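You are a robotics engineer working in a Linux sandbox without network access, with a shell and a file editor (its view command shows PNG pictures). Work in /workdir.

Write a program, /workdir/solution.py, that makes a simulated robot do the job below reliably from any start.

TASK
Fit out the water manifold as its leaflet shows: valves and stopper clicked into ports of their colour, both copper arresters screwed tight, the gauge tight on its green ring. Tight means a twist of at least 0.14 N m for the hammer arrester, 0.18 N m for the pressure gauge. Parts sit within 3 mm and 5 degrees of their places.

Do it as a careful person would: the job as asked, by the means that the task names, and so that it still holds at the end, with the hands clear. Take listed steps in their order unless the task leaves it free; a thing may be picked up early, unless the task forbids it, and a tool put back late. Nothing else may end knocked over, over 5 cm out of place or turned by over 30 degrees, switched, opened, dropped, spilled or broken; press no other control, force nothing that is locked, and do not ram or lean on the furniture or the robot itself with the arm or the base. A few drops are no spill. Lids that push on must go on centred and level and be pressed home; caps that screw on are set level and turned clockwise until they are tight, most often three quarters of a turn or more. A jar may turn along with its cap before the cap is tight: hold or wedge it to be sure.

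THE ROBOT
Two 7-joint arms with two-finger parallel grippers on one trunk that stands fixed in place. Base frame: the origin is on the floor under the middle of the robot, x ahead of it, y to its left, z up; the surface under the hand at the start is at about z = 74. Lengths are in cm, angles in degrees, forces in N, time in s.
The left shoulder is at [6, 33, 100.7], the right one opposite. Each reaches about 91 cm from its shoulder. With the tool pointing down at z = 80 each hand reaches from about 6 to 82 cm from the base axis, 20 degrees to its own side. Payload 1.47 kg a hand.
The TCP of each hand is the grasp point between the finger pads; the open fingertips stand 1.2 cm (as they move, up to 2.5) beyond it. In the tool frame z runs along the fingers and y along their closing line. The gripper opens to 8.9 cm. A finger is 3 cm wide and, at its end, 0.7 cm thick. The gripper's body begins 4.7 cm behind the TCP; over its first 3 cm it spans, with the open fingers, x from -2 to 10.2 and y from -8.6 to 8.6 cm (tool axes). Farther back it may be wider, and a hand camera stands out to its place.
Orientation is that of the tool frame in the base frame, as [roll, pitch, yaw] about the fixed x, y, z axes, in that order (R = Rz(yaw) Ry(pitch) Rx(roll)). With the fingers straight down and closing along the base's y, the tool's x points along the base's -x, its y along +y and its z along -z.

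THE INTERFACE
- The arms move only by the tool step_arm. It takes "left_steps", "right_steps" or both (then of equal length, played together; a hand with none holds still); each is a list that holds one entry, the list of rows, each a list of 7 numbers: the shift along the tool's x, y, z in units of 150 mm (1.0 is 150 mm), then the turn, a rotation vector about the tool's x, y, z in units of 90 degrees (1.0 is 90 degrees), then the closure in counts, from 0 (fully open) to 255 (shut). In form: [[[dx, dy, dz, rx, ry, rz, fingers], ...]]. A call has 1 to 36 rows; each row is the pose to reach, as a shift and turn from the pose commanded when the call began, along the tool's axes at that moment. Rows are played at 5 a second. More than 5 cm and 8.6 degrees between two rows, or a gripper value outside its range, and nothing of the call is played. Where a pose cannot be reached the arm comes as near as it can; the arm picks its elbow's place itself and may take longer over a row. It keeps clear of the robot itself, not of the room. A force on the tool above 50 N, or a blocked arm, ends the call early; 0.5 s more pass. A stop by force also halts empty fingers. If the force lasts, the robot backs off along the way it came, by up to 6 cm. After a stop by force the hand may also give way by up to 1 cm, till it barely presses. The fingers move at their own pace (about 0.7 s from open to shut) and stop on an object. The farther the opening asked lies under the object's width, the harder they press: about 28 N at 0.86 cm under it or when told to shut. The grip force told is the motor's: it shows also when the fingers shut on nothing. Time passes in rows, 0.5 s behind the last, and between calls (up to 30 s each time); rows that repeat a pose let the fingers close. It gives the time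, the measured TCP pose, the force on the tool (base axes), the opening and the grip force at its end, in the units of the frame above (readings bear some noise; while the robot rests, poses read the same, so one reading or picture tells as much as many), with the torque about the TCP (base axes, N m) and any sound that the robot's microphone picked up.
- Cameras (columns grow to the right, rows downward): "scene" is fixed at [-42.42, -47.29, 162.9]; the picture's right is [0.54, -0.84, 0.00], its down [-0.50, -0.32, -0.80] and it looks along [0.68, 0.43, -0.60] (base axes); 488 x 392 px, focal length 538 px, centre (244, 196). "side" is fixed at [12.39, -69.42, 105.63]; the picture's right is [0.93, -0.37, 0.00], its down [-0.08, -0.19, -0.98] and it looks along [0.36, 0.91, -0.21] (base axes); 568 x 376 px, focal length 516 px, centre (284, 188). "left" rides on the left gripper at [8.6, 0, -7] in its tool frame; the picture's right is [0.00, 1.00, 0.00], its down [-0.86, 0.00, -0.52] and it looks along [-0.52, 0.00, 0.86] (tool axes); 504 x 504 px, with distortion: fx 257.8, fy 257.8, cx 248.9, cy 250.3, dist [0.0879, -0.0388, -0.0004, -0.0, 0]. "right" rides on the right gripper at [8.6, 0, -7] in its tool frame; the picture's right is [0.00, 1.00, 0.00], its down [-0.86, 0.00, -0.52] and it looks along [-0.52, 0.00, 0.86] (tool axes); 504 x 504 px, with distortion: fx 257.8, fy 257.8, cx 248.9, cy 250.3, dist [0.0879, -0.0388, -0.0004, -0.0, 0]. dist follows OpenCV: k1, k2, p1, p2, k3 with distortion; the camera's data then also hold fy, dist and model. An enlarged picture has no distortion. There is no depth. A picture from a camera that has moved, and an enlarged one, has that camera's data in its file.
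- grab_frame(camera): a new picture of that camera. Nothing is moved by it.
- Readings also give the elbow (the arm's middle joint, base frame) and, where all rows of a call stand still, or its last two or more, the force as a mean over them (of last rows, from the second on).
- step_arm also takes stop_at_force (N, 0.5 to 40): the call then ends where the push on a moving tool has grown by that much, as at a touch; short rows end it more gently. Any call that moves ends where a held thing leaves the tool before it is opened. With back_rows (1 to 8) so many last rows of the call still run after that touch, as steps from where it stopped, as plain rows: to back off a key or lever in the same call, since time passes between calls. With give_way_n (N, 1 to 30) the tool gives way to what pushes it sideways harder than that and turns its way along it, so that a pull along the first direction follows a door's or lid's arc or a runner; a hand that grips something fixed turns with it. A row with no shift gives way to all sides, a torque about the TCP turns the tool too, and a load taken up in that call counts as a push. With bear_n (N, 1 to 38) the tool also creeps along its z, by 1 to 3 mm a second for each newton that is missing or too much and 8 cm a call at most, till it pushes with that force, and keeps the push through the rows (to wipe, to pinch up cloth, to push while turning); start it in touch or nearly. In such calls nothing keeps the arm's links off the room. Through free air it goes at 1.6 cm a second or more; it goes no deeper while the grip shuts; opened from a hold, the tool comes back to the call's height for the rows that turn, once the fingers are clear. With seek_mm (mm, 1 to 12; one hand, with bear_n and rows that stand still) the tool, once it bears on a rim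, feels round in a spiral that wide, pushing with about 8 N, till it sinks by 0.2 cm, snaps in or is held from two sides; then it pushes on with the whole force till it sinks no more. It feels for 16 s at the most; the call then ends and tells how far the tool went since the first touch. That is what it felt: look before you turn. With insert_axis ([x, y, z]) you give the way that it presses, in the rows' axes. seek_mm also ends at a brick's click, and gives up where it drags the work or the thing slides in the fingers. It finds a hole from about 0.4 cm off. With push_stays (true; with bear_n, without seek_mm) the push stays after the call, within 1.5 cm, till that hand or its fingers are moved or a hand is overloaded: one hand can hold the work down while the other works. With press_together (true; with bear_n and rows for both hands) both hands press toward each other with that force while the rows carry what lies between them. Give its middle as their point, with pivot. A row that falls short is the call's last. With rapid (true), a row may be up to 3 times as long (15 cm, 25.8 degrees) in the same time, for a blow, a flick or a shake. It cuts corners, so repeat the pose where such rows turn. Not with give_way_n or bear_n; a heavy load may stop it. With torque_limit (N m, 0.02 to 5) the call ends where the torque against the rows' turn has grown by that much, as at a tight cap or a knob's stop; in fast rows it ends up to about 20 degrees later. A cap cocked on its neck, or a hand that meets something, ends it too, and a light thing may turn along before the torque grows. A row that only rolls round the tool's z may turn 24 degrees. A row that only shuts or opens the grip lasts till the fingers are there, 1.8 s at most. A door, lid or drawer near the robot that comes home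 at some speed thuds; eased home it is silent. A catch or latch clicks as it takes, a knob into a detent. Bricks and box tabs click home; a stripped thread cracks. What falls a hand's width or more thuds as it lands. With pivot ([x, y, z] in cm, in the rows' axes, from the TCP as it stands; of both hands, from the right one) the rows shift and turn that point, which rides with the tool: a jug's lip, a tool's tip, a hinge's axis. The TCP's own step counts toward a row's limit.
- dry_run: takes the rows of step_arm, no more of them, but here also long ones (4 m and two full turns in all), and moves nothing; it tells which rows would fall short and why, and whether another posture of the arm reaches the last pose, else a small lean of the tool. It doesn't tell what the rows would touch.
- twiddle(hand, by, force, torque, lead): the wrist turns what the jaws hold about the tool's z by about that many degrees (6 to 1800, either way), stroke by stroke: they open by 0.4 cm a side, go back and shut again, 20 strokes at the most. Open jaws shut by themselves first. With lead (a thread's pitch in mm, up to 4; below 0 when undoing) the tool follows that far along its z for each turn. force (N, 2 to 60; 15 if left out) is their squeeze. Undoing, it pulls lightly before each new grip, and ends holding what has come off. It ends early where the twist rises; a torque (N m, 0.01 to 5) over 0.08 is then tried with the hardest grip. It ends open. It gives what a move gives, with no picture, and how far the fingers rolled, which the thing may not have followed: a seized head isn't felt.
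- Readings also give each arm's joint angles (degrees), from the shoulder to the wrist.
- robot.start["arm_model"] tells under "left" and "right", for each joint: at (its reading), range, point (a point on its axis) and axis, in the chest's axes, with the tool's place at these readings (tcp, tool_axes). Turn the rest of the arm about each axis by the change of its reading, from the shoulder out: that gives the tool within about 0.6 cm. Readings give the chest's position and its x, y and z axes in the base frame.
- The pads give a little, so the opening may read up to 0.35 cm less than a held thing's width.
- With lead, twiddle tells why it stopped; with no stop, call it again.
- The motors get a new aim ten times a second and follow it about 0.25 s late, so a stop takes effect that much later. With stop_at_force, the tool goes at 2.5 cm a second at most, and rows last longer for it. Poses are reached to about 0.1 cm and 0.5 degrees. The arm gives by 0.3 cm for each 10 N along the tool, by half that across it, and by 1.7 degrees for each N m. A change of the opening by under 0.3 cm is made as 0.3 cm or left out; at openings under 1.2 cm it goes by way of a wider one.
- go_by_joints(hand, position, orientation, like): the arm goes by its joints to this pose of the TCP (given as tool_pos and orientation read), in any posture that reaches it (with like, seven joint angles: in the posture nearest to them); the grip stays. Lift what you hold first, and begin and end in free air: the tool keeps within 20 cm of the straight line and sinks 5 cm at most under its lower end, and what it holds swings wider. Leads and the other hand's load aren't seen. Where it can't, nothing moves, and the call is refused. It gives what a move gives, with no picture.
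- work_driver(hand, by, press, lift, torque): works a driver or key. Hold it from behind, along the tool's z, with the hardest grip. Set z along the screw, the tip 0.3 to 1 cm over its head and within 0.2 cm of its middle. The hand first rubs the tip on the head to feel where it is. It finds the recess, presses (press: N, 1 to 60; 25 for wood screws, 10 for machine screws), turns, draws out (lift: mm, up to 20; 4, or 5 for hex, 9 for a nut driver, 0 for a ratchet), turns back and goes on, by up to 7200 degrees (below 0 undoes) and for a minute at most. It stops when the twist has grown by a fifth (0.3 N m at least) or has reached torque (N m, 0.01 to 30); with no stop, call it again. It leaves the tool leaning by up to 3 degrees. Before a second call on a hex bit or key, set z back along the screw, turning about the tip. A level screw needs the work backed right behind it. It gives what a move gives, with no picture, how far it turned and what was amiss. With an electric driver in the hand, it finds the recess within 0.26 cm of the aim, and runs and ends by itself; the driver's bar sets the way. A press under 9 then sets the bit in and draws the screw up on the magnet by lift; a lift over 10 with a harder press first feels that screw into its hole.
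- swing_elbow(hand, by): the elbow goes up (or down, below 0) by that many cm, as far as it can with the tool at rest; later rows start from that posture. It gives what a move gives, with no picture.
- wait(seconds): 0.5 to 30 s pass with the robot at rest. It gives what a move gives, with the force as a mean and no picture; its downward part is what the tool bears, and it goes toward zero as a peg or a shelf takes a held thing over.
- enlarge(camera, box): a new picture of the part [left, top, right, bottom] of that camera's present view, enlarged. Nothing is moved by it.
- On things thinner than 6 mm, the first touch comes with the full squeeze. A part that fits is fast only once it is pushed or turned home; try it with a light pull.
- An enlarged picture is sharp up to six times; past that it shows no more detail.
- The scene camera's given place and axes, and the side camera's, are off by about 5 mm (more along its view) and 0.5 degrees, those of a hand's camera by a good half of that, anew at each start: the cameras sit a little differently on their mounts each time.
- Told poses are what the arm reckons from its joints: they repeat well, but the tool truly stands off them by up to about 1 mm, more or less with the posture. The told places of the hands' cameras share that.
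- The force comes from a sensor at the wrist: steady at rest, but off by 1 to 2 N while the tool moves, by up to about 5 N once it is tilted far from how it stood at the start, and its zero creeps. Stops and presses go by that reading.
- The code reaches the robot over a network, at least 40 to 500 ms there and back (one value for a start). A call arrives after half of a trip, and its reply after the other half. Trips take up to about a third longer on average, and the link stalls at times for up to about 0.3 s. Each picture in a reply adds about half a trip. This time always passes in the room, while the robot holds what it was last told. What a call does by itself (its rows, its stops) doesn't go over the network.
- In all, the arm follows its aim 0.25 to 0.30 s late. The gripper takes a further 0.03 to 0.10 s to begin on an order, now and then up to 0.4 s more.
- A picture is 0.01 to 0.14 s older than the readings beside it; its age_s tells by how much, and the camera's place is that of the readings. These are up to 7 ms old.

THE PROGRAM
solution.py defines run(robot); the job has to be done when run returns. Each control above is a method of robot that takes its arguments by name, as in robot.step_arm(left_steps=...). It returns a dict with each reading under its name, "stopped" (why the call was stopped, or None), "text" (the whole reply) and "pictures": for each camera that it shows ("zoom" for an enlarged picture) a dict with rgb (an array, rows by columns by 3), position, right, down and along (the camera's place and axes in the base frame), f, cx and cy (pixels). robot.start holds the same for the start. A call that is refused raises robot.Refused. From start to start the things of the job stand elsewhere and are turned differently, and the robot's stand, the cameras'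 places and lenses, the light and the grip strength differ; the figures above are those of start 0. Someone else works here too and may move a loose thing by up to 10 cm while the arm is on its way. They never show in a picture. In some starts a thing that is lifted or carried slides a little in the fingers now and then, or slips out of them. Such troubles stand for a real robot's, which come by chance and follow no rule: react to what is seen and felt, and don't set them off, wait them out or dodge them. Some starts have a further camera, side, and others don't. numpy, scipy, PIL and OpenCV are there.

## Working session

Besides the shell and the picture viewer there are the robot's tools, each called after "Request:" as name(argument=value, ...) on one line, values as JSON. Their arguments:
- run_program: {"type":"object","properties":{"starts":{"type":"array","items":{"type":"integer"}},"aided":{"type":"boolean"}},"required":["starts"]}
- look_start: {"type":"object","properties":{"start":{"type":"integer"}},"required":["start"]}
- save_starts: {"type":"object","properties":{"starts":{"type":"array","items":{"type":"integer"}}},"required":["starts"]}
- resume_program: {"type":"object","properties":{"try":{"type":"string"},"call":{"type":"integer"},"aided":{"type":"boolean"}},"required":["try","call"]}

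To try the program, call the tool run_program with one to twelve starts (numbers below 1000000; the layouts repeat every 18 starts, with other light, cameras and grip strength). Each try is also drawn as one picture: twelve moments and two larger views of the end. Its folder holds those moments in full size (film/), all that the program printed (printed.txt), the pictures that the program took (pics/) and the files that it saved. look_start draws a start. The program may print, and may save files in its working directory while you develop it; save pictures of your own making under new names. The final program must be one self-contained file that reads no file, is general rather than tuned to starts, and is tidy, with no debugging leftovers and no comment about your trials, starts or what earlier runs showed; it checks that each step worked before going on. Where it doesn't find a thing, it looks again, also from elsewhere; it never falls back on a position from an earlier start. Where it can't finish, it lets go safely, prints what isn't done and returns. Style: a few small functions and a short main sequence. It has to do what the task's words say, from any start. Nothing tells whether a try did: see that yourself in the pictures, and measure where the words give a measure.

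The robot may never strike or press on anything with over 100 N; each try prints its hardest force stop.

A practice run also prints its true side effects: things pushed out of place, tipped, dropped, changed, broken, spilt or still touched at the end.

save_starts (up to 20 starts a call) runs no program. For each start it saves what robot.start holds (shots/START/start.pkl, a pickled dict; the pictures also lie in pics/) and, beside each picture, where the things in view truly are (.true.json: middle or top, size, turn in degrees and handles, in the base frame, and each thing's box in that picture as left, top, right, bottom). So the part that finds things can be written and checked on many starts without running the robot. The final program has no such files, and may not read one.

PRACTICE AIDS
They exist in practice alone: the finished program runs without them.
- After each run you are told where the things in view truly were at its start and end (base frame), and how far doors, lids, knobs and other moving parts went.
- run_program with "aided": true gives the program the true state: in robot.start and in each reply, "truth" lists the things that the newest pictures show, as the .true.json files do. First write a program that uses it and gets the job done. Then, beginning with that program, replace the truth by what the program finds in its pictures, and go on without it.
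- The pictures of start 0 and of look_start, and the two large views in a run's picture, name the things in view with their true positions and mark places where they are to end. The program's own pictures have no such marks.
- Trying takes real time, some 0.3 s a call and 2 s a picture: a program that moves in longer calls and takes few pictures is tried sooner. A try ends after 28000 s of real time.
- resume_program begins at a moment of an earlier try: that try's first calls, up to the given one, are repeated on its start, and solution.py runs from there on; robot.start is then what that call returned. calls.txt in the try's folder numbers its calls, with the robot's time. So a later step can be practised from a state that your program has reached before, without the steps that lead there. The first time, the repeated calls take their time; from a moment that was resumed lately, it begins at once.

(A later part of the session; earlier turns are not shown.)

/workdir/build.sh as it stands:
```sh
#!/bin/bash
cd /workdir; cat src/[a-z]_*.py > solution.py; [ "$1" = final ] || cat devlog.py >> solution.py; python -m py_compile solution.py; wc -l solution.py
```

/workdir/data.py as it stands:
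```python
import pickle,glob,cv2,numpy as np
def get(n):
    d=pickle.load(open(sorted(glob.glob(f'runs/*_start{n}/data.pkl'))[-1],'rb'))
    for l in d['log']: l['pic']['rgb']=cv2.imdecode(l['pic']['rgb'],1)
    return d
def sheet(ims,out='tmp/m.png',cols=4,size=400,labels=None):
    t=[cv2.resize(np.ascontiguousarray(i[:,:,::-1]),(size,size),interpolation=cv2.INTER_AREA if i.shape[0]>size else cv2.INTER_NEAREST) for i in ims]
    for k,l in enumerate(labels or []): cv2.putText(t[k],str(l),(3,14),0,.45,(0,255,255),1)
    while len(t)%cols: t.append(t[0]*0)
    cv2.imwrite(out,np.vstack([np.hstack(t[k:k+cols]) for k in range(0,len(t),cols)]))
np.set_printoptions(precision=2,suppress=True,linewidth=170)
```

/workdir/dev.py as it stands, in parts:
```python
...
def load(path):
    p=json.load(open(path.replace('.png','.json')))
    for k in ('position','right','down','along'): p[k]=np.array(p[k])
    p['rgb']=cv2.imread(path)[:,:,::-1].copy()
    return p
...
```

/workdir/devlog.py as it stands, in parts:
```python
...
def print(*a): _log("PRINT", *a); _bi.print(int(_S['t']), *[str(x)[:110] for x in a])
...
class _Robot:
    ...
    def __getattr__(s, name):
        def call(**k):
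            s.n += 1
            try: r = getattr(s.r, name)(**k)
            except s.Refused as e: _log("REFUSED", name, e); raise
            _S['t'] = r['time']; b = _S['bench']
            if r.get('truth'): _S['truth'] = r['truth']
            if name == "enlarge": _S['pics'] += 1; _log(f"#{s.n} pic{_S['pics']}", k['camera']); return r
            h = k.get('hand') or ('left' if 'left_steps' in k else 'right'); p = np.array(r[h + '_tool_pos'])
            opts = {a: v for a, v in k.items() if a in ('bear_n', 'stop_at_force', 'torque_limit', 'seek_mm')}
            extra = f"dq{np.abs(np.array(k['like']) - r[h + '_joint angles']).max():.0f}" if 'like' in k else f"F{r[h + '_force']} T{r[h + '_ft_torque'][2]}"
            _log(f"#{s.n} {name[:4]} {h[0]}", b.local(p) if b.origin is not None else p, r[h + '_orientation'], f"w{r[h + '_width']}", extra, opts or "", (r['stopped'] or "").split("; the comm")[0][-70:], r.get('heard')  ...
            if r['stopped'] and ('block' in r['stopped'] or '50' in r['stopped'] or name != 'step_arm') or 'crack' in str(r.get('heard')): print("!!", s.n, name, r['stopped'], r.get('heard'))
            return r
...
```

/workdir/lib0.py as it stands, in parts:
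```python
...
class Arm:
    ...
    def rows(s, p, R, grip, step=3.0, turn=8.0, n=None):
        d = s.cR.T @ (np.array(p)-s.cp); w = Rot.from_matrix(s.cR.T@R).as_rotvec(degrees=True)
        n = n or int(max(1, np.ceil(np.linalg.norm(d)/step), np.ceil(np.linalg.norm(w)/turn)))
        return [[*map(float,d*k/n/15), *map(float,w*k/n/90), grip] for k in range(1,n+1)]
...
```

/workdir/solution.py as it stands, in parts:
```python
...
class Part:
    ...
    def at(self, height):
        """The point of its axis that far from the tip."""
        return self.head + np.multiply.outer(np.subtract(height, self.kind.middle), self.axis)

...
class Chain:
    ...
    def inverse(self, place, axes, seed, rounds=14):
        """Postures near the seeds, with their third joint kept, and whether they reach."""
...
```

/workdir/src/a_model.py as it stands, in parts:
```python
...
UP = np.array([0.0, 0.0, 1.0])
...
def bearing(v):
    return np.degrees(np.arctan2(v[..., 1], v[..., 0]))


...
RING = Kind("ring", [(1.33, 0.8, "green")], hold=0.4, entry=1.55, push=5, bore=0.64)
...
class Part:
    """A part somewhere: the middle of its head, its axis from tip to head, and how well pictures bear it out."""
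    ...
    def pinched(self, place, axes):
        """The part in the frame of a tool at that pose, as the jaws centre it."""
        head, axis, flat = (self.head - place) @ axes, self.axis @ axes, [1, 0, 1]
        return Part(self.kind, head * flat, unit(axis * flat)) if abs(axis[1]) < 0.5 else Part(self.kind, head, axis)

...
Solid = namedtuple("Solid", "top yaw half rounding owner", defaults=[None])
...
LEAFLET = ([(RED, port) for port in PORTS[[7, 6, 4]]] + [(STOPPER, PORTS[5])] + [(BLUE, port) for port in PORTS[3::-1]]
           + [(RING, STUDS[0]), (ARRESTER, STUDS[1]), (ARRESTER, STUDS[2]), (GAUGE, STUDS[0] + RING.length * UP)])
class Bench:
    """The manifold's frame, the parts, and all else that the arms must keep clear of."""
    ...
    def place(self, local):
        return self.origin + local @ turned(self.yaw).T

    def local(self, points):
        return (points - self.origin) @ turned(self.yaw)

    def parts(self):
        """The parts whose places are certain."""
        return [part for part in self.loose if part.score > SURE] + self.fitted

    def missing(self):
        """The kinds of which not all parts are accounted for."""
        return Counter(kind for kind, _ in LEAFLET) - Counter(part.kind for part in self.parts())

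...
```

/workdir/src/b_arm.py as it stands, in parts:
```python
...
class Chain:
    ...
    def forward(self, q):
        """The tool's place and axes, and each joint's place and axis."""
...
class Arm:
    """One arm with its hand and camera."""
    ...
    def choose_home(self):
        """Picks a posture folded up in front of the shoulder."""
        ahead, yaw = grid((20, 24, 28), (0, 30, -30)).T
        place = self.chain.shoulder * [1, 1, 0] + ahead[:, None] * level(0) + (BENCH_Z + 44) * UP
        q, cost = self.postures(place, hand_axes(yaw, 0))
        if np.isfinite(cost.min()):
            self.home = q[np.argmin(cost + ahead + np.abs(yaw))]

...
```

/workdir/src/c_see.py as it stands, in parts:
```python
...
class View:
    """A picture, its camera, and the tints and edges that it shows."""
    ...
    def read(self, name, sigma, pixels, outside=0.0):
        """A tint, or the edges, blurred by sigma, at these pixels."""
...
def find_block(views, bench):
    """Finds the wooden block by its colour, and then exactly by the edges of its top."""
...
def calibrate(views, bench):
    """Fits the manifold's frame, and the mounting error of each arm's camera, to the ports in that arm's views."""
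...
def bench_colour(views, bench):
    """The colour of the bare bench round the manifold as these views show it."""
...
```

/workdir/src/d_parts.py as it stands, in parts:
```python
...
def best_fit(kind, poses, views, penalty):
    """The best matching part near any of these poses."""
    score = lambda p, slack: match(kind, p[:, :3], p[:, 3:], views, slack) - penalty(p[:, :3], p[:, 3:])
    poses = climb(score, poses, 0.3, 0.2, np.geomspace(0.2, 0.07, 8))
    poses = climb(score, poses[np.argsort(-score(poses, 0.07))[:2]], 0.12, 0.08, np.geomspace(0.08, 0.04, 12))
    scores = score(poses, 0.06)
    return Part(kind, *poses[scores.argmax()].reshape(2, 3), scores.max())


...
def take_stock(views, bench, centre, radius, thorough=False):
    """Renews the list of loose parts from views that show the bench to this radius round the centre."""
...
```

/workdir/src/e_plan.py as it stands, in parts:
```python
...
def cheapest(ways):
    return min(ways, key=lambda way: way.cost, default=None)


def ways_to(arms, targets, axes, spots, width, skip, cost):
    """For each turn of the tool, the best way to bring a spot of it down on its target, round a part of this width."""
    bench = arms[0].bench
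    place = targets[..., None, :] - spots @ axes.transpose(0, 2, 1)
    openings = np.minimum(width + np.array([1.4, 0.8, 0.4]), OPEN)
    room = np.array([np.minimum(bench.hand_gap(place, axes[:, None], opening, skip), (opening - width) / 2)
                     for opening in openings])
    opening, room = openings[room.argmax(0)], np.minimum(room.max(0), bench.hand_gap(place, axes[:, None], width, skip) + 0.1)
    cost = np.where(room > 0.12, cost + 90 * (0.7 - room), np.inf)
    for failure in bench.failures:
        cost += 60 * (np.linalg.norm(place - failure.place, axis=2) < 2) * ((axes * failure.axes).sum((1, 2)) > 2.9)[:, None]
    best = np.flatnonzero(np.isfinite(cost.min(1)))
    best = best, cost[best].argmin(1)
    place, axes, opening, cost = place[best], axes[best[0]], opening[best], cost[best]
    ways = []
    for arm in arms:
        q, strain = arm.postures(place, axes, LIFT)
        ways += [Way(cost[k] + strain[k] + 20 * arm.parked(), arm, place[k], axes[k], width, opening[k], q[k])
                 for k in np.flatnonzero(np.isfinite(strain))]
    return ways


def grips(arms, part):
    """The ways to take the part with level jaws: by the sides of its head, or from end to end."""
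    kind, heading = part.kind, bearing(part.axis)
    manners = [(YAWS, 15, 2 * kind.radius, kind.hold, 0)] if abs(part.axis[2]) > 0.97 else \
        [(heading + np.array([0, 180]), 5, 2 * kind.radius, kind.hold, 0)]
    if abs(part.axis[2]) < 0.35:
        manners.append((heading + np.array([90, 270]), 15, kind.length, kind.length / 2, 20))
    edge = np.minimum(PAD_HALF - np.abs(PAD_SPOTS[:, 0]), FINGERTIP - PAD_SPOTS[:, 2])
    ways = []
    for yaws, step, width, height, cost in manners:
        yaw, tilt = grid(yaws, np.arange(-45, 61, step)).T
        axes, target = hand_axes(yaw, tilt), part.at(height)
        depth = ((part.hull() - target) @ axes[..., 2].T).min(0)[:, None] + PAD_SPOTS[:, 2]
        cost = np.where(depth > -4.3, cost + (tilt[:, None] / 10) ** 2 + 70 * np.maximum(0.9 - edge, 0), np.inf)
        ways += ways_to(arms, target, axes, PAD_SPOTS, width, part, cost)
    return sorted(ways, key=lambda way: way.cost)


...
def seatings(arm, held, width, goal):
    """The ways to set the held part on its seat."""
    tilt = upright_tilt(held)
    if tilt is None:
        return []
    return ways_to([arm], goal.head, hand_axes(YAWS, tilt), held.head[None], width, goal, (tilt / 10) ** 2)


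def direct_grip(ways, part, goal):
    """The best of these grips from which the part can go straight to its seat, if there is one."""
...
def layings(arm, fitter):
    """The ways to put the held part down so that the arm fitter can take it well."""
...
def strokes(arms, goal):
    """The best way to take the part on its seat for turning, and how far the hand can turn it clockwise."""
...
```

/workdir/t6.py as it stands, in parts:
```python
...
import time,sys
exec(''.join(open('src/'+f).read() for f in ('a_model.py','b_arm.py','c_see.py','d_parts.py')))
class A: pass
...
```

```bash
cd /workdir; cat > t9.py <<'EOF'
from data import *
import time,sys,glob
exec(''.join(open(f).read() for f in sorted(glob.glob('src/[a-z]_*.py'))))
class A: pass
class Rb: pass
def world(n):
    d=get(n); L=d['log']; b=Bench(); b.origin=d['origin'].copy(); r=Rb(); r.start=d['start']
    arms=[Arm(r,s,b) for s in ('left','right')]; arms[0].other,arms[1].other=arms[::-1]
    b.columns=[Solid(a.chain.shoulder+8*UP,0,(0,0),7.5) for a in arms]
    try: b.loose,b.block,b.origin,b.yaw=pickle.load(open(f'tmp/w{n}.pkl','rb')); K={k.name:k for k,_ in LEAFLET}; b.loose=[Part(K[k],h,a,s) for k,h,a,s in b.loose]; b.block=[Solid(*s) for s in b.block]
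    except FileNotFoundError:
        V={a:[View(l['pic']) for l in L if l['tag']=='calib' and l['hand']==a.side] for a in arms}
        calibrate(V,b); col={a.side:(bench_colour(V[a],b),a.eye_error) for a in arms}; allv=[View(l['pic'],*col[l['hand']]) for l in L if l['tag'][0]=='tile']
        find_block(allv,b)
        P=[l for l in L if l['tag'][0]=='part']
        for c in dict.fromkeys(tuple(l['tag'][2]) for l in P):
            vs=[View(l['pic'],*col[l['hand']]) for l in P if tuple(l['tag'][2])==c]
            if len(vs)>1: take_stock(vs,b,np.array(c),6)
        pickle.dump(([(p.kind.name,p.head,p.axis,p.score) for p in b.loose],[tuple(s) for s in b.block],b.origin,b.yaw),open(f'tmp/w{n}.pkl','wb'))
    for a in arms: a.choose_home()
    for a in arms: a.q=a.home; a.place,a.axes=(v[0] for v in a.chain.forward(a.q[None])[:2])
    return b,arms
def W(w): return f"{w.arm.side[0]} c{w.cost:.0f} y{bearing(w.axes[:,0]):.0f} t{np.degrees(np.arcsin(w.axes[2,0])):.0f} o{w.opening-w.width:.1f} w{w.width:.1f}"
if __name__=='__main__':
  for n in map(int,sys.argv[1:]):
    b,arms=world(n); print('==',n,{k.name:v for k,v in b.missing().items()},len(b.loose))
    for kind,seat in LEAFLET:
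        goal=Part(kind,b.place(seat)+kind.middle*UP,UP); t0=time.time()
        ps=[p for p in b.parts() if p.kind is kind and p in b.loose]
        if not ps: continue
        p=max(ps,key=lambda p:p.score); ws=grips(arms,p); t1=time.time(); w=direct_grip(ws,p,goal); s=''
        b.loose.remove(p)
        if w: s='direct '+W(w)+' -> '+W(cheapest(seatings(w.arm,p.pinched(w.place,w.axes),w.width,goal)))
        elif ws:
            w=ws[0]; a=w.arm; old=a.place,a.axes; a.held=p.pinched(w.place,w.axes); a.width=w.width; a.place,a.axes=w.place,w.axes
            l=cheapest(layings(a,arms[0])); s='RELAY '+W(w)+' -> '+(W(l)+str(b.local(l.place)) if l else 'NONE'); a.held=None; a.place,a.axes=old
        else: s='NO GRIP'
        b.fitted.append(goal)
        if kind.twist: w,arc=strokes(arms,goal); s+=f' turn {W(w)} arc{arc}'
        print(f'{kind.name[:5]} {b.local(p.head).round(0)} h{bearing(p.axis):.0f} z{p.axis[2]:.1f} {t1-t0:.1f}+{time.time()-t1:.1f}s {s}')
EOF
(python t9.py 18 19 > tmp/a.txt 2>&1 & python t9.py 20 21 > tmp/b.txt 2>&1; wait); cat tmp/a.txt tmp/b.txt
```

```text
== 18 {} 13
red v [ -7. -12.   4.] h-54 z1.0 3.2+1.2s direct l c31 y0 t0 o1.4 w2.8 -> l c20 y0 t1 o1.4 w2.8
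red v [-11.   3.   1.] h-114 z-0.0 1.5+0.0s NO GRIP
red v [-15.  32.   2.] h-133 z0.2 0.4+0.5s direct l c73 y47 t55 o1.4 w2.8 -> l c25 y45 t-23 o1.4 w2.8
stopp [-2. 32.  1.] h-20 z0.0 0.6+0.4s direct l c48 y-20 t-25 o1.4 w2.4 -> l c76 y0 t65 o1.4 w2.4
blue  [-25.  -7.   1.] h156 z0.0 0.7+1.3s direct r c43 y156 t-35 o1.4 w2.8 -> r c49 y45 t54 o1.4 w2.8
blue  [-26.  14.   2.] h-21 z0.0 0.4+0.6s direct r c51 y159 t45 o1.4 w2.8 -> r c40 y-75 t-44 o1.4 w2.8
blue  [-14. -26.   1.] h178 z0.0 1.0+1.3s direct l c43 y178 t-35 o1.4 w2.8 -> l c49 y45 t54 o1.4 w2.8
blue  [-10.  11.   2.] h104 z0.0 1.2+0.4s RELAY l c177 y14 t60 o0.8 w4.7 -> l c-55 y-60 t60 o1.4 w4.7[-12.9  -29.58   3.57]
ring [-20. -23.   0.] h15 z-1.0 1.1+0.1s RELAY l c88 y0 t0 o1.4 w2.7 -> NONE
arres [ -8. -19.   1.] h133 z-0.0 0.5+0.4s RELAY l c54 y-137 t0 o1.1 w7.8 -> l c-57 y-150 t0 o1.1 w7.8[ -6.56 -26.76   1.92] turn l c10 y0 t0 o0.9 w2.5 arc120.0
arres [ 1. 26.  1.] h-175 z-0.0 0.3+0.6s direct l c42 y5 t25 o1.4 w2.5 -> l c63 y-135 t-66 o1.4 w2.5 turn l c10 y0 t0 o0.9 w2.5 arc120.0
gauge [-16.  -9.   3.] h77 z1.0 3.5+1.3s direct l c20 y30 t0 o1.4 w4.3 -> l c20 y60 t1 o1.4 w4.3 turn l c46 y-45 t0 o0.9 w4.3 arc90.0
== 19 {} 12
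red v [-25.  15.   1.] h83 z0.0 0.4+0.2s RELAY l c50 y-7 t0 o1.4 w4.7 -> l c-53 y90 t0 o1.4 w4.7[-15.56 -30.8    3.1 ]
red v [-18.  23.   1.] h161 z-0.0 0.6+0.2s direct l c185 y161 t-45 o0.8 w2.8 -> l c41 y45 t46 o1.4 w2.8
red v [-11.  14.   2.] h-167 z-0.1 1.2+0.4s direct r c140 y-167 t-40 o1.4 w2.8 -> r c49 y30 t53 o1.4 w2.8
stopp [-5. 31.  1.] h-19 z0.1 0.6+0.5s direct l c43 y-19 t-35 o1.4 w2.4 -> l c61 y0 t50 o1.4 w2.4
blue  [-22. -11.   2.] h36 z0.2 0.4+0.5s direct l c33 y36 t-25 o1.4 w2.8 -> l c46 y0 t51 o1.4 w2.8
blue  [-14.  35.   1.] h35 z0.0 0.4+0.2s RELAY l c51 y35 t45 o1.4 w2.8 -> l c-19 y-165 t44 o1.4 w2.8[-16.53 -29.87   3.2 ]
blue  [ -9. -11.   2.] h-178 z-0.0 0.9+0.2s direct r c114 y-178 t-25 o1.4 w2.8 -> r c65 y15 t65 o1.4 w2.8
blue  [-3. 26.  2.] h139 z-0.0 0.7+0.1s direct l c64 y139 t-25 o1.4 w2.8 -> l c89 y-15 t65 o0.8 w2.8
ring [-14. -18.   0.] h-162 z-1.0 1.7+0.2s RELAY l c84 y0 t0 o1.4 w2.7 -> NONE
arres [ -8. -25.   1.] h152 z-0.0 0.3+0.8s direct l c39 y-28 t25 o1.4 w2.5 -> l c63 y-120 t-65 o1.4 w2.5 turn l c10 y0 t0 o0.9 w2.5 arc120.0
arres [-15.  -8.   5.] h-76 z1.0 2.3+1.0s direct l c20 y0 t0 o1.4 w2.5 -> l c20 y0 t0 o1.4 w2.5 turn l c10 y0 t0 o0.9 w2.5 arc120.0
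gauge [-22. -21.   3.] h150 z1.0 1.3+0.9s direct l c20 y0 t0 o1.4 w4.3 -> l c20 y60 t-2 o1.4 w4.3 turn l c46 y-45 t0 o0.9 w4.3 arc90.0
== 20 {} 12
red v [-14. -14.   1.] h-98 z0.0 1.7+0.8s direct l c37 y-98 t-25 o1.4 w2.8 -> l c62 y0 t64 o1.4 w2.8
red v [-5. 27.  2.] h-37 z0.2 1.1+0.7s direct l c40 y-37 t-30 o1.4 w2.8 -> l c42 y45 t46 o1.4 w2.8
red v [-23.  -5.   1.] h-144 z0.0 0.6+0.8s direct r c84 y36 t50 o1.4 w2.8 -> r c35 y165 t-39 o1.4 w2.8
stopp [-26.  13.   1.] h38 z0.1 0.7+0.4s direct l c66 y38 t-30 o0.8 w2.4 -> l c65 y0 t56 o1.4 w2.4
blue  [-18.  33.   1.] h-179 z-0.0 0.7+0.3s RELAY l c59 y-89 t-30 o1.4 w4.7 -> l c-71 y-15 t-30 o1.4 w4.7[-10.5   29.36   3.31]
blue  [-26.   3.   1.] h-134 z-0.0 0.5+1.2s direct r c71 y46 t55 o1.4 w2.8 -> r c33 y-165 t-36 o1.4 w2.8
blue  [-7. 17.  2.] h46 z0.0 1.2+0.2s RELAY l c77 y136 t0 o1.4 w4.7 -> l c-65 y-60 t0 o1.4 w4.7[-5.35 26.03  2.6 ]
blue  [ -9. -11.   2.] h180 z0.0 0.8+1.4s direct l c37 y180 t-30 o1.4 w2.8 -> l c56 y45 t60 o1.4 w2.8
ring [ -4. -21.   0.] h-147 z-1.0 3.2+0.2s RELAY l c81 y0 t0 o1.4 w2.7 -> NONE
arres [-21. -19.   1.] h179 z-0.0 0.5+1.7s direct l c61 y-1 t35 o1.4 w2.5 -> l c51 y60 t-55 o1.4 w2.5 turn l c10 y0 t0 o0.9 w2.5 arc120.0
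arres [-26. -11.   1.] h0 z-0.0 0.3+1.5s direct l c64 y0 t-40 o1.4 w2.5 -> l c46 y30 t51 o1.4 w2.5 turn l c10 y0 t0 o0.9 w2.5 arc120.0
gauge [-12. -28.   3.] h-163 z1.0 1.8+1.0s direct l c20 y0 t0 o1.4 w4.3 -> l c20 y60 t-1 o1.4 w4.3 turn l c46 y-45 t0 o0.9 w4.3 arc90.0
== 21 {} 14
red v [-2. 23.  2.] h74 z0.2 0.7+0.3s direct l c36 y74 t-15 o1.4 w2.8 -> l c59 y0 t62 o1.4 w2.8
red v [-16.  27.   2.] h-22 z0.2 0.6+0.7s direct l c33 y-22 t-25 o1.4 w2.8 -> l c46 y60 t51 o1.4 w2.8
red v [-10.  14.   1.] h76 z0.0 1.1+0.3s RELAY l c76 y-14 t15 o1.4 w4.7 -> l c-52 y-30 t15 o1.4 w4.7[  0.58 -33.42   3.25]
stopp [-11. -21.   1.] h-29 z0.1 0.4+0.9s direct r c120 y151 t45 o0.8 w2.4 -> r c41 y180 t-41 o1.4 w2.4
blue  [-25.  -8.   1.] h76 z0.0 0.6+0.8s direct r c40 y76 t-30 o1.4 w2.8 -> r c56 y45 t60 o1.4 w2.8
blue  [-8. 29.  1.] h21 z0.0 0.4+0.2s RELAY l c32 y21 t5 o1.4 w2.8 -> l c-59 y-105 t5 o1.4 w2.8[-6.99 28.06  3.09]
blue  [-25.  15.   1.] h80 z-0.0 0.6+0.2s RELAY l c53 y-10 t-15 o1.4 w4.7 -> l c-62 y15 t-15 o1.4 w4.7[-20.96 -13.48   3.26]
blue  [ -9. -11.   2.] h-108 z0.0 1.0+1.4s direct l c90 y72 t55 o0.8 w2.8 -> l c32 y-165 t-35 o1.4 w2.8
ring [-10. -24.   0.] h-12 z-1.0 1.3+0.2s RELAY l c70 y0 t0 o1.4 w2.7 -> NONE
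arres [ -1. -22.   1.] h175 z-0.0 0.8+1.2s direct l c47 y175 t-30 o1.4 w2.5 -> l c57 y45 t61 o1.4 w2.5 turn l c10 y0 t0 o0.9 w2.5 arc120.0
arres [-10. -32.   1.] h107 z0.0 0.4+1.1s direct r c46 y107 t-40 o1.4 w2.5 -> r c43 y30 t48 o1.4 w2.5 turn l c10 y0 t0 o0.9 w2.5 arc120.0
gauge [-19. -24.   3.] h-176 z1.0 1.3+1.5s direct l c20 y45 t0 o1.4 w4.3 -> l c20 y60 t-2 o1.4 w4.3 turn l c46 y-45 t0 o0.9 w4.3 arc90.0
```

```bash
cd /workdir; python - <<'EOF'
def sub(f,a,b):
    s=open('src/'+f).read(); assert s.count(a)==1,(f,a); open('src/'+f,'w').write(s.replace(a,b))
sub('d_parts.py','''    return Part(kind, *poses[scores.argmax()].reshape(2, 3), scores.max())
''','''    head, axis = poses[scores.argmax()].reshape(2, 3)
    return Part(kind, head, -axis if kind is RING and axis[2] < 0 else axis, scores.max())
''')
EOF
rm tmp/w*.pkl; cat > t10.py <<'EOF'
from t9 import *
b,arms=world(18)
for p in b.loose: print(p.kind.name,b.local(p.head),p.axis,round(p.score,2))
d=get(18); ims=[l['pic']['rgb'] for l in d['log'] if l['tag'][0]=='part' and 39<l['tag'][2][0]<42 and l['tag'][2][1]>10]
sheet(ims,cols=2,size=500)
EOF
python t10.py
```

```text
ring [-20.2  -22.73   0.39] [-0. -0.  1.] 0.96
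arrester [ 1.32 26.41  1.26] [-1.   -0.1  -0.01] 0.84
gauge [-15.81  -8.88   3.33] [0.   0.02 1.  ] 0.83
arrester [ -8.48 -18.85   1.23] [-0.69  0.73 -0.01] 0.87
blue valve [-25.13  -7.46   1.43] [-0.91  0.41  0.02] 0.79
red valve [ -6.9  -12.14   4.27] [ 0.02 -0.03  1.  ] 0.78
blue valve [-25.87  13.96   1.53] [ 0.93 -0.36  0.01] 0.77
blue valve [-13.62 -25.73   1.3 ] [-1.    0.04  0.02] 0.76
red valve [-10.91   3.37   1.45] [-0.4  -0.92 -0.01] 0.76
red valve [-15.43  31.98   1.7 ] [-0.66 -0.72  0.21] 0.7
blue valve [-10.49  11.45   1.58] [-0.24  0.97  0.03] 0.69
stopper [-1.75 31.61  1.28] [ 0.94 -0.35  0.01] 0.67
stopper [-14.93  -8.06   1.29] [0.59 0.81 0.02] 0.52
```

View /workdir/tmp/m.png

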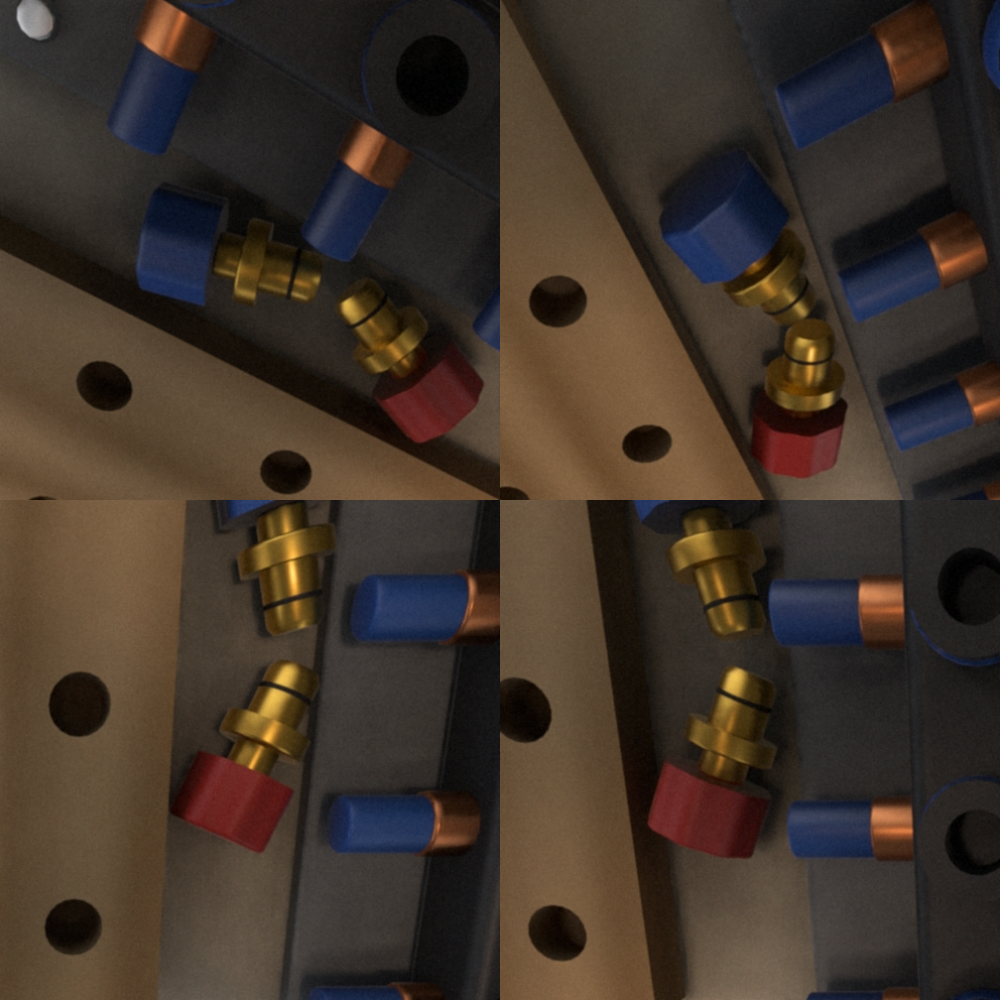

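```bash
cd /workdir; sed -i 's/cost + (tilt\[:, None\] \/ 10) \*\* 2 + 70/cost + tilt_cost(tilt)[:, None] + 70/; s/width, goal, (tilt \/ 10) \*\* 2)/width, goal, tilt_cost(tilt))/' src/e_plan.py; python - <<'EOF'
s=open('/workdir/src/e_plan.py').read()
s=s.replace('''def ways_to(''','''def tilt_cost(tilt):
    return (tilt / 10) ** 2 + 2.5 * np.maximum(np.abs(tilt) - 48, 0)


def ways_to(''',1)
open('/workdir/src/e_plan.py','w').write(s)
EOF
./build.sh
```

```text
1311 solution.py
```

Request:
run_program(starts=[19,20,21,27], aided=true)

```text
start 19: the program ran to its end; ended at 0 s after 1 calls; force stops 0; side effects: none; picture: runs/017_start19/film.png
truly, at the start (base frame, cm): sealing ring middle [41.9, -8.5, 74.4], turned -89.0 degrees; valve cartridge middle [54.5, 35.2, 75.4], turned -41.0 degrees; valve cartridge middle [39.7, 32.5, 75.3], turned 71.0 degrees; valve cartridge middle [33.2, -2.1, 75.3], turned -144.0 degrees; blanking stopper middle [50.0, 41.5, 75.2], turned 161.0 degrees; valve cartridge middle [46.2, 24.4, 75.5], turned -166.0 degrees; valve cartridge middle [48.3, -1.2, 76.2], turned -16.0 degrees; valve cartridge middle [41.1, 43.5, 75.4], turned -144.0 degrees; valve cartridge middle [31.2, 22.9, 75.3], turned 173.0 degrees; hammer arrester middle [41.4, 1.5, 77.9], turned -100.0 degrees; hammer arrester middle [48.9, -15.3, 75.3], turned -119.0 degrees; pressure gauge middle [34.3, -10.8, 76.2], turned 47.0 degrees; valve block middle [38.3, 18.5, 75.0], turned -90.0 degrees; green mailer left inner wall middle [45.0, -34.1, 74.1], turned to 0.0 degrees (shut 90.0, open 0.0); leaflet middle [78.1, 16.1, 87.3], turned -91.0 degrees; green mailer left wall top middle [45.0, -37.5, 74.1], turned to 0.0 degrees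 (shut 90.0, open 0.0)
truly, at the end (base frame, cm): sealing ring middle [41.9, -8.5, 74.4], turned -89.0 degrees; valve cartridge middle [54.5, 35.2, 75.4], turned -41.0 degrees; valve cartridge middle [39.7, 32.5, 75.3], turned 71.0 degrees; valve cartridge middle [33.2, -2.1, 75.3], turned -144.0 degrees; blanking stopper middle [50.0, 41.5, 75.2], turned 161.0 degrees; valve cartridge middle [46.2, 24.4, 75.5], turned -166.0 degrees; valve cartridge middle [48.3, -1.2, 76.2], turned -16.0 degrees; valve cartridge middle [41.1, 43.5, 75.4], turned -144.0 degrees; valve cartridge middle [31.2, 22.9, 75.3], turned 173.0 degrees; hammer arrester middle [41.4, 1.5, 77.9], turned -100.0 degrees; hammer arrester middle [48.9, -15.3, 75.3], turned -119.0 degrees; pressure gauge middle [34.3, -10.8, 76.2], turned 47.0 degrees; valve block middle [38.3, 18.5, 75.0], turned -90.0 degrees; green mailer left inner wall middle [45.0, -34.1, 74.1], turned to 0.0 degrees (shut 90.0, open 0.0); leaflet middle [78.1, 16.1, 87.3], turned -91.0 degrees; green mailer left wall top middle [45.0, -37.5, 74.1], turned to 0.0 degrees (shut 90.0, open 0.0)
truly, parts that move: green mailer left inner wall turns from 90 (shut) to 0 (open) degrees: 0 at the start, 0 to 0 on the way, 0 at the end; green mailer left wall top turns from 90 (shut) to 0 (open) degrees: 0 at the start, 0 to 0 on the way, 0 at the end
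Traceback (most recent call last):
  File "solution.py", line 1309, in run
    try: _run(_Robot(robot))
         ~~~~^^^^^^^^^^^^^^^
  File "solution.py", line 1231, in run
    locate(arms)
    ~~~~~~^^^^^^
  File "solution.py", line 976, in locate
    views.append(View(robot.enlarge(camera=arm.side, box=box)["pictures"]["zoom"]))
                      ~~~~~~~~~~~~~^^^^^^^^^^^^^^^^^^^^^^^^^^
  File "solution.py", line 1296, in call
    _S['t'] = r['time']; b = _S['bench']
              ~^^^^^^^^
KeyError: 'time'

0 END fitted 0 pics 0 cpu 0 real 2

start 20: the program ran to its end; ended at 0 s after 1 calls; force stops 0; side effects: none; picture: runs/017_start20/film.png
truly, at the start (base frame, cm): sealing ring middle [52.5, -11.8, 74.4], turned 159.0 degrees; valve cartridge middle [30.9, 13.5, 75.4], turned 47.0 degrees; valve cartridge middle [34.2, 5.1, 75.3], turned 126.0 degrees; valve cartridge middle [48.3, -0.9, 76.2], turned 0.0 degrees; blanking stopper middle [29.5, 21.9, 75.2], turned -142.0 degrees; valve cartridge middle [49.5, 37.9, 75.3], turned 143.0 degrees; valve cartridge middle [48.1, 25.5, 76.2], turned -134.0 degrees; valve cartridge middle [39.9, 42.8, 75.4], turned 1.0 degrees; valve cartridge middle [42.0, -2.5, 75.4], turned 82.0 degrees; hammer arrester middle [28.7, -1.3, 75.2], turned 90.0 degrees; hammer arrester middle [35.4, -9.1, 75.3], turned -91.0 degrees; pressure gauge middle [44.3, -18.5, 76.2], turned 34.0 degrees; valve block middle [38.3, 18.5, 75.0], turned -90.0 degrees; green mailer left inner wall middle [45.0, -34.1, 74.1], turned to 0.0 degrees (shut 90.0, open 0.0); green mailer left wall top middle [45.0, -37.5, 74.1], turned to 0.0 degrees (shut 90.0, open 0.0); key tin middle [60.0, -34.0, 74.8], turned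 -87.0 degrees
truly, at the end (base frame, cm): sealing ring middle [52.5, -11.8, 74.4], turned 159.0 degrees; valve cartridge middle [30.9, 13.5, 75.4], turned 47.0 degrees; valve cartridge middle [34.2, 5.1, 75.3], turned 126.0 degrees; valve cartridge middle [48.3, -0.9, 76.2], turned 0.0 degrees; blanking stopper middle [29.5, 21.9, 75.2], turned -142.0 degrees; valve cartridge middle [49.5, 37.9, 75.3], turned 143.0 degrees; valve cartridge middle [48.1, 25.5, 76.2], turned -134.0 degrees; valve cartridge middle [39.9, 42.8, 75.4], turned 1.0 degrees; valve cartridge middle [42.0, -2.5, 75.4], turned 82.0 degrees; hammer arrester middle [28.7, -1.3, 75.2], turned 90.0 degrees; hammer arrester middle [35.4, -9.1, 75.3], turned -91.0 degrees; pressure gauge middle [44.3, -18.5, 76.2], turned 34.0 degrees; valve block middle [38.3, 18.5, 75.0], turned -90.0 degrees; green mailer left inner wall middle [45.0, -34.1, 74.1], turned to 0.0 degrees (shut 90.0, open 0.0); green mailer left wall top middle [45.0, -37.5, 74.1], turned to 0.0 degrees (shut 90.0, open 0.0); key tin middle [60.0, -34.0, 74.8], turned -87.0 degrees
truly, parts that move: green mailer left inner wall turns from 90 (shut) to 0 (open) degrees: 0 at the start, 0 to 0 on the way, 0 at the end; green mailer left wall top turns from 90 (shut) to 0 (open) degrees: 0 at the start, 0 to 0 on the way, 0 at the end
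Traceback (most recent call last):
  File "solution.py", line 1309, in run
    try: _run(_Robot(robot))
         ~~~~^^^^^^^^^^^^^^^
  File "solution.py", line 1231, in run
    locate(arms)
    ~~~~~~^^^^^^
  File "solution.py", line 976, in locate
    views.append(View(robot.enlarge(camera=arm.side, box=box)["pictures"]["zoom"]))
                      ~~~~~~~~~~~~~^^^^^^^^^^^^^^^^^^^^^^^^^^
  File "solution.py", line 1296, in call
    _S['t'] = r['time']; b = _S['bench']
              ~^^^^^^^^
KeyError: 'time'

0 END fitted 0 pics 0 cpu 0 real 1

start 21: the program ran to its end; ended at 0 s after 1 calls; force stops 0; side effects: none; picture: runs/017_start21/film.png
truly, at the start (base frame, cm): sealing ring middle [40.6, -14.2, 74.4], turned -36.0 degrees; valve cartridge middle [42.1, 37.7, 75.4], turned -159.0 degrees; valve cartridge middle [34.1, 37.0, 75.3], turned 158.0 degrees; valve cartridge middle [42.9, -0.1, 76.2], turned 72.0 degrees; blanking stopper middle [39.2, -11.2, 75.1], turned 61.0 degrees; valve cartridge middle [48.9, 31.6, 75.3], turned -106.0 degrees; valve cartridge middle [25.7, 22.7, 75.4], turned -100.0 degrees; valve cartridge middle [25.6, 0.4, 75.4], turned -105.0 degrees; valve cartridge middle [40.5, 22.8, 75.4], turned -104.0 degrees; hammer arrester middle [41.1, -23.1, 75.3], turned -163.0 degrees; hammer arrester middle [51.2, -11.9, 75.3], turned -95.0 degrees; pressure gauge middle [32.5, -14.0, 76.2], turned 178.0 degrees; valve block middle [33.3, 18.5, 75.0], turned -90.0 degrees; green mailer left inner wall middle [40.0, -34.1, 74.1], turned to 0.0 degrees (shut 90.0, open 0.0); key tin middle [55.0, -34.0, 74.8], turned -87.0 degrees; green mailer left wall top middle [40.0, -37.5, 74.1], turned to 0.0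 degrees (shut 90.0, open 0.0)
truly, at the end (base frame, cm): sealing ring middle [40.6, -14.2, 74.4], turned -36.0 degrees; valve cartridge middle [42.1, 37.7, 75.4], turned -159.0 degrees; valve cartridge middle [34.1, 37.0, 75.3], turned 158.0 degrees; valve cartridge middle [42.9, -0.1, 76.2], turned 72.0 degrees; blanking stopper middle [39.2, -11.2, 75.1], turned 61.0 degrees; valve cartridge middle [48.9, 31.6, 75.3], turned -106.0 degrees; valve cartridge middle [25.7, 22.7, 75.4], turned -100.0 degrees; valve cartridge middle [25.6, 0.4, 75.4], turned -105.0 degrees; valve cartridge middle [40.5, 22.8, 75.4], turned -104.0 degrees; hammer arrester middle [41.1, -23.1, 75.3], turned -163.0 degrees; hammer arrester middle [51.2, -11.9, 75.3], turned -95.0 degrees; pressure gauge middle [32.5, -14.0, 76.2], turned 178.0 degrees; valve block middle [33.3, 18.5, 75.0], turned -90.0 degrees; green mailer left inner wall middle [40.0, -34.1, 74.1], turned to 0.0 degrees (shut 90.0, open 0.0); key tin middle [55.0, -34.0, 74.8], turned -87.0 degrees; green mailer left wall top middle [40.0, -37.5, 74.1], turned to 0.0 degrees (shut 90.0, open 0.0)
truly, parts that move: green mailer left inner wall turns from 90 (shut) to 0 (open) degrees: 0 at the start, 0 to 0 on the way, 0 at the end; green mailer left wall top turns from 90 (shut) to 0 (open) degrees: 0 at the start, 0 to 0 on the way, 0 at the end
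Traceback (most recent call last):
  File "solution.py", line 1309, in run
    try: _run(_Robot(robot))
         ~~~~^^^^^^^^^^^^^^^
  File "solution.py", line 1231, in run
    locate(arms)
    ~~~~~~^^^^^^
  File "solution.py", line 976, in locate
    views.append(View(robot.enlarge(camera=arm.side, box=box)["pictures"]["zoom"]))
                      ~~~~~~~~~~~~~^^^^^^^^^^^^^^^^^^^^^^^^^^
  File "solution.py", line 1296, in call
    _S['t'] = r['time']; b = _S['bench']
              ~^^^^^^^^
KeyError: 'time'

0 END fitted 0 pics 0 cpu 0 real 2

start 27: the program ran to its end; ended at 0 s after 1 calls; force stops 0; side effects: none; picture: runs/017_start27/film.png
truly, at the start (base frame, cm): sealing ring middle [37.3, -13.2, 74.4], turned -57.0 degrees; valve cartridge middle [42.2, 20.1, 75.9], turned -176.0 degrees; valve cartridge middle [52.8, 33.7, 75.4], turned -17.0 degrees; valve cartridge middle [32.7, 35.6, 75.3], turned 130.0 degrees; blanking stopper middle [26.0, 16.6, 75.2], turned 170.0 degrees; valve cartridge middle [44.0, 31.8, 75.4], turned -68.0 degrees; valve cartridge middle [27.3, 1.8, 75.4], turned 84.0 degrees; valve cartridge middle [36.3, -23.2, 75.4], turned 61.0 degrees; valve cartridge middle [40.6, -2.1, 75.3], turned -180.0 degrees; hammer arrester middle [34.7, 0.8, 75.3], turned -148.0 degrees; hammer arrester middle [23.9, 8.2, 75.3], turned -29.0 degrees; pressure gauge middle [24.5, -6.0, 76.2], turned -130.0 degrees; valve block middle [33.3, 18.5, 75.0], turned -90.0 degrees; green mailer left inner wall middle [40.0, -34.1, 74.1], turned to 0.0 degrees (shut 90.0, open 0.0); leaflet middle [79.8, 13.3, 87.3], turned -89.0 degrees; green mailer left wall top middle [40.0, -37.5, 74.1], turned to 0.0 degrees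 (shut 90.0, open 0.0)
truly, at the end (base frame, cm): sealing ring middle [37.3, -13.2, 74.4], turned -57.0 degrees; valve cartridge middle [42.2, 20.1, 75.9], turned -176.0 degrees; valve cartridge middle [52.8, 33.7, 75.4], turned -17.0 degrees; valve cartridge middle [32.7, 35.6, 75.3], turned 130.0 degrees; blanking stopper middle [26.0, 16.6, 75.2], turned 170.0 degrees; valve cartridge middle [44.0, 31.8, 75.4], turned -68.0 degrees; valve cartridge middle [27.3, 1.8, 75.4], turned 84.0 degrees; valve cartridge middle [36.3, -23.2, 75.4], turned 61.0 degrees; valve cartridge middle [40.6, -2.1, 75.3], turned -180.0 degrees; hammer arrester middle [34.7, 0.8, 75.3], turned -148.0 degrees; hammer arrester middle [23.9, 8.2, 75.3], turned -29.0 degrees; pressure gauge middle [24.5, -6.0, 76.2], turned -130.0 degrees; valve block middle [33.3, 18.5, 75.0], turned -90.0 degrees; green mailer left inner wall middle [40.0, -34.1, 74.1], turned to 0.0 degrees (shut 90.0, open 0.0); leaflet middle [79.8, 13.3, 87.3], turned -89.0 degrees; green mailer left wall top middle [40.0, -37.5, 74.1], turned to 0.0 degrees (shut 90.0, open 0.0)
truly, parts that move: green mailer left inner wall turns from 90 (shut) to 0 (open) degrees: 0 at the start, 0 to 0 on the way, 0 at the end; green mailer left wall top turns from 90 (shut) to 0 (open) degrees: 0 at the start, 0 to 0 on the way, 0 at the end
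Traceback (most recent call last):
  File "solution.py", line 1309, in run
    try: _run(_Robot(robot))
         ~~~~^^^^^^^^^^^^^^^
  File "solution.py", line 1231, in run
    locate(arms)
    ~~~~~~^^^^^^
  File "solution.py", line 976, in locate
    views.append(View(robot.enlarge(camera=arm.side, box=box)["pictures"]["zoom"]))
                      ~~~~~~~~~~~~~^^^^^^^^^^^^^^^^^^^^^^^^^^
  File "solution.py", line 1296, in call
    _S['t'] = r['time']; b = _S['bench']
              ~^^^^^^^^
KeyError: 'time'

0 END fitted 0 pics 0 cpu 0 real 2
```

```bash
cd /workdir; sed -i "s/_S\['t'\] = r\['time'\]; b/_S['t'] = r.get('time', _S['t']); b/" devlog.py; ./build.sh; cat > t11.py <<'EOF'
"""whole control flow on a kinematic stand-in with vision patched out"""
import sys,os,pickle,numpy as np,copy
from scipy.spatial.transform import Rotation as Rot
import t9
n=int(sys.argv[1]); t9.world(n); loose,block,origin,yaw=pickle.load(open(f'tmp/w{n}.pkl','rb')); start=t9.get(n)['start']
src=open('solution.py').read(); os.makedirs(f'tmp/f{n}',exist_ok=True); os.chdir(f'tmp/f{n}'); G={}; exec(src,G); Part=G['Part']
K={k.name:k for k,_ in G['LEAFLET']}; world=[Part(K[k],h,a,s) for k,h,a,s in loose if s>.6]
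class Fake:
    class Refused(Exception): pass
    def __init__(s): s.start=start; s.r=dict(start); s.ch={h:G['Chain'](start,h) for h in ('left','right')}; s.held=None; s.turn=0
    def pose(s,h): return np.array(s.r[h+'_tool_pos']),Rot.from_euler('xyz',s.r[h+'_orientation'],degrees=True).as_matrix()
    def put(s,h,p,R,q):
        if s.held:
            p0,R0=s.pose(h); s.held.head=p+R@R0.T@(s.held.head-p0); s.held.axis=R@R0.T@s.held.axis
        s.r=dict(s.r,stopped=None,heard=None); s.r[h+'_tool_pos']=list(p); s.r[h+'_orientation']=Rot.from_matrix(R).as_euler('xyz',degrees=True).round(2).tolist(); s.r[h+'_joint angles']=list(q); return s.r
    def go_by_joints(s,hand,position,orientation,like):
        s.r['time']+=1.2+np.abs(np.array(like)-s.r[hand+'_joint angles']).max()/52
        return s.put(hand,np.array(position),Rot.from_euler('xyz',orientation,degrees=True).as_matrix(),like)
    def step_arm(s,**k):
        h='left' if 'left_steps' in k else 'right'; rows=np.array(k[h+'_steps'][0]); row=rows[-1]; p,R=s.pose(h); s.r['time']+=.5+.2*len(rows)
        d=np.diff(np.vstack([np.zeros(7),rows]),axis=0); roll=np.abs(d[:,:5]).max()<1e-2
        assert len(rows)<=36 and np.linalg.norm(d[:,:3],axis=1).max()*15<5 and np.linalg.norm(d[:,3:6],axis=1).max()*90<(24 if roll else 8.6),rows
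        p=p+R@row[:3]*15; R=R@Rot.from_rotvec(row[3:6]*90,degrees=True).as_matrix(); w=8.88*(1-row[6]/255)
        if 'seek_mm' in k: p=p-[0,0,s.held.kind.entry+.3]
        elif 'bear_n' in k: p=p+[0,0,1.1]
        q,ok=s.ch[h].inverse(p[None],R[None],np.array([s.r[h+'_joint angles']],float),30)
        if not ok[0]: G['print']('UNREACHED',q[0].round())
        r=s.put(h,p,R,q[0])
        if w<.1 and r[h+'_width']>.1 and not s.held:
            c=[x for x in world if min(np.linalg.norm(x.at(t)-p) for t in (x.kind.hold,x.kind.length/2,x.kind.length))<2.8]
            s.held=min(c,key=lambda x:np.linalg.norm(x.head-p)) if c else None
        if w>.1: s.held=None
        r[h+'_width']=round(w if not s.held else s.held.kind.length if abs(s.held.axis@R[:,1])>.7 else 2*s.held.kind.radius,2)
        if 'seek_mm' in k: r['stopped']='sank'; r['heard']='snap' if k['bear_n']>20 else None; s.held.score=0; s.turn=0
        if 'torque_limit' in k:
            s.turn+=1
            if s.turn>3: r['stopped']='torque'
        return r
    def enlarge(s,camera,box): return dict(pictures=dict(zoom=start['pictures'][camera]))
def fm(v,b): b.origin=origin.copy() if b.origin is None else b.origin; b.yaw=yaw; return True
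def ts(v,b,c,r,th=False):
    near=lambda p,r:np.hypot(*(p.head-c)[:2])<r
    b.loose=[p for p in b.loose if not near(p,r)]+[copy.copy(p) for p in world if p.score and near(p,r)]
def fb(v,b): b.block=[G['Solid'](*x) for x in block]
G.update(View=lambda *a:None,find_manifold=fm,calibrate=lambda *a:None,bench_colour=lambda *a:None,take_stock=ts,find_block=fb,sight_again=lambda *a:True,sight_held=lambda a:None)
G['run'](Fake())
EOF
(python t11.py 18 > tmp/a.txt 2>&1 & python t11.py 21 > tmp/b.txt 2>&1; wait); cat tmp/a.txt tmp/b.txt
```

```text
1311 solution.py
106 red valve, attempt 1: there is no way to grip the red valve
133 red valve, attempt 1: there is no way to grip the red valve
135 red valve, attempt 2: there is no way to grip the red valve
137 red valve, attempt 3: there is no way to grip the red valve
138 red valve, attempt 4: there is no way to grip the red valve
140 red valve, attempt 5: there is no way to grip the red valve
142 red valve, attempt 6: there is no way to grip the red valve
143 red valve, attempt 7: there is no way to grip the red valve
145 red valve, attempt 8: there is no way to grip the red valve
145 Stopped: the red valve could not be fitted. Not fitted: red valve, stopper, blue valve, blue valve, blue valve, blue valve, ring, arrester, arrester, gauge
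148 END fitted 2 pics 50 cpu 36 real 31
557 END fitted 12 pics 60 cpu 43 real 26
```

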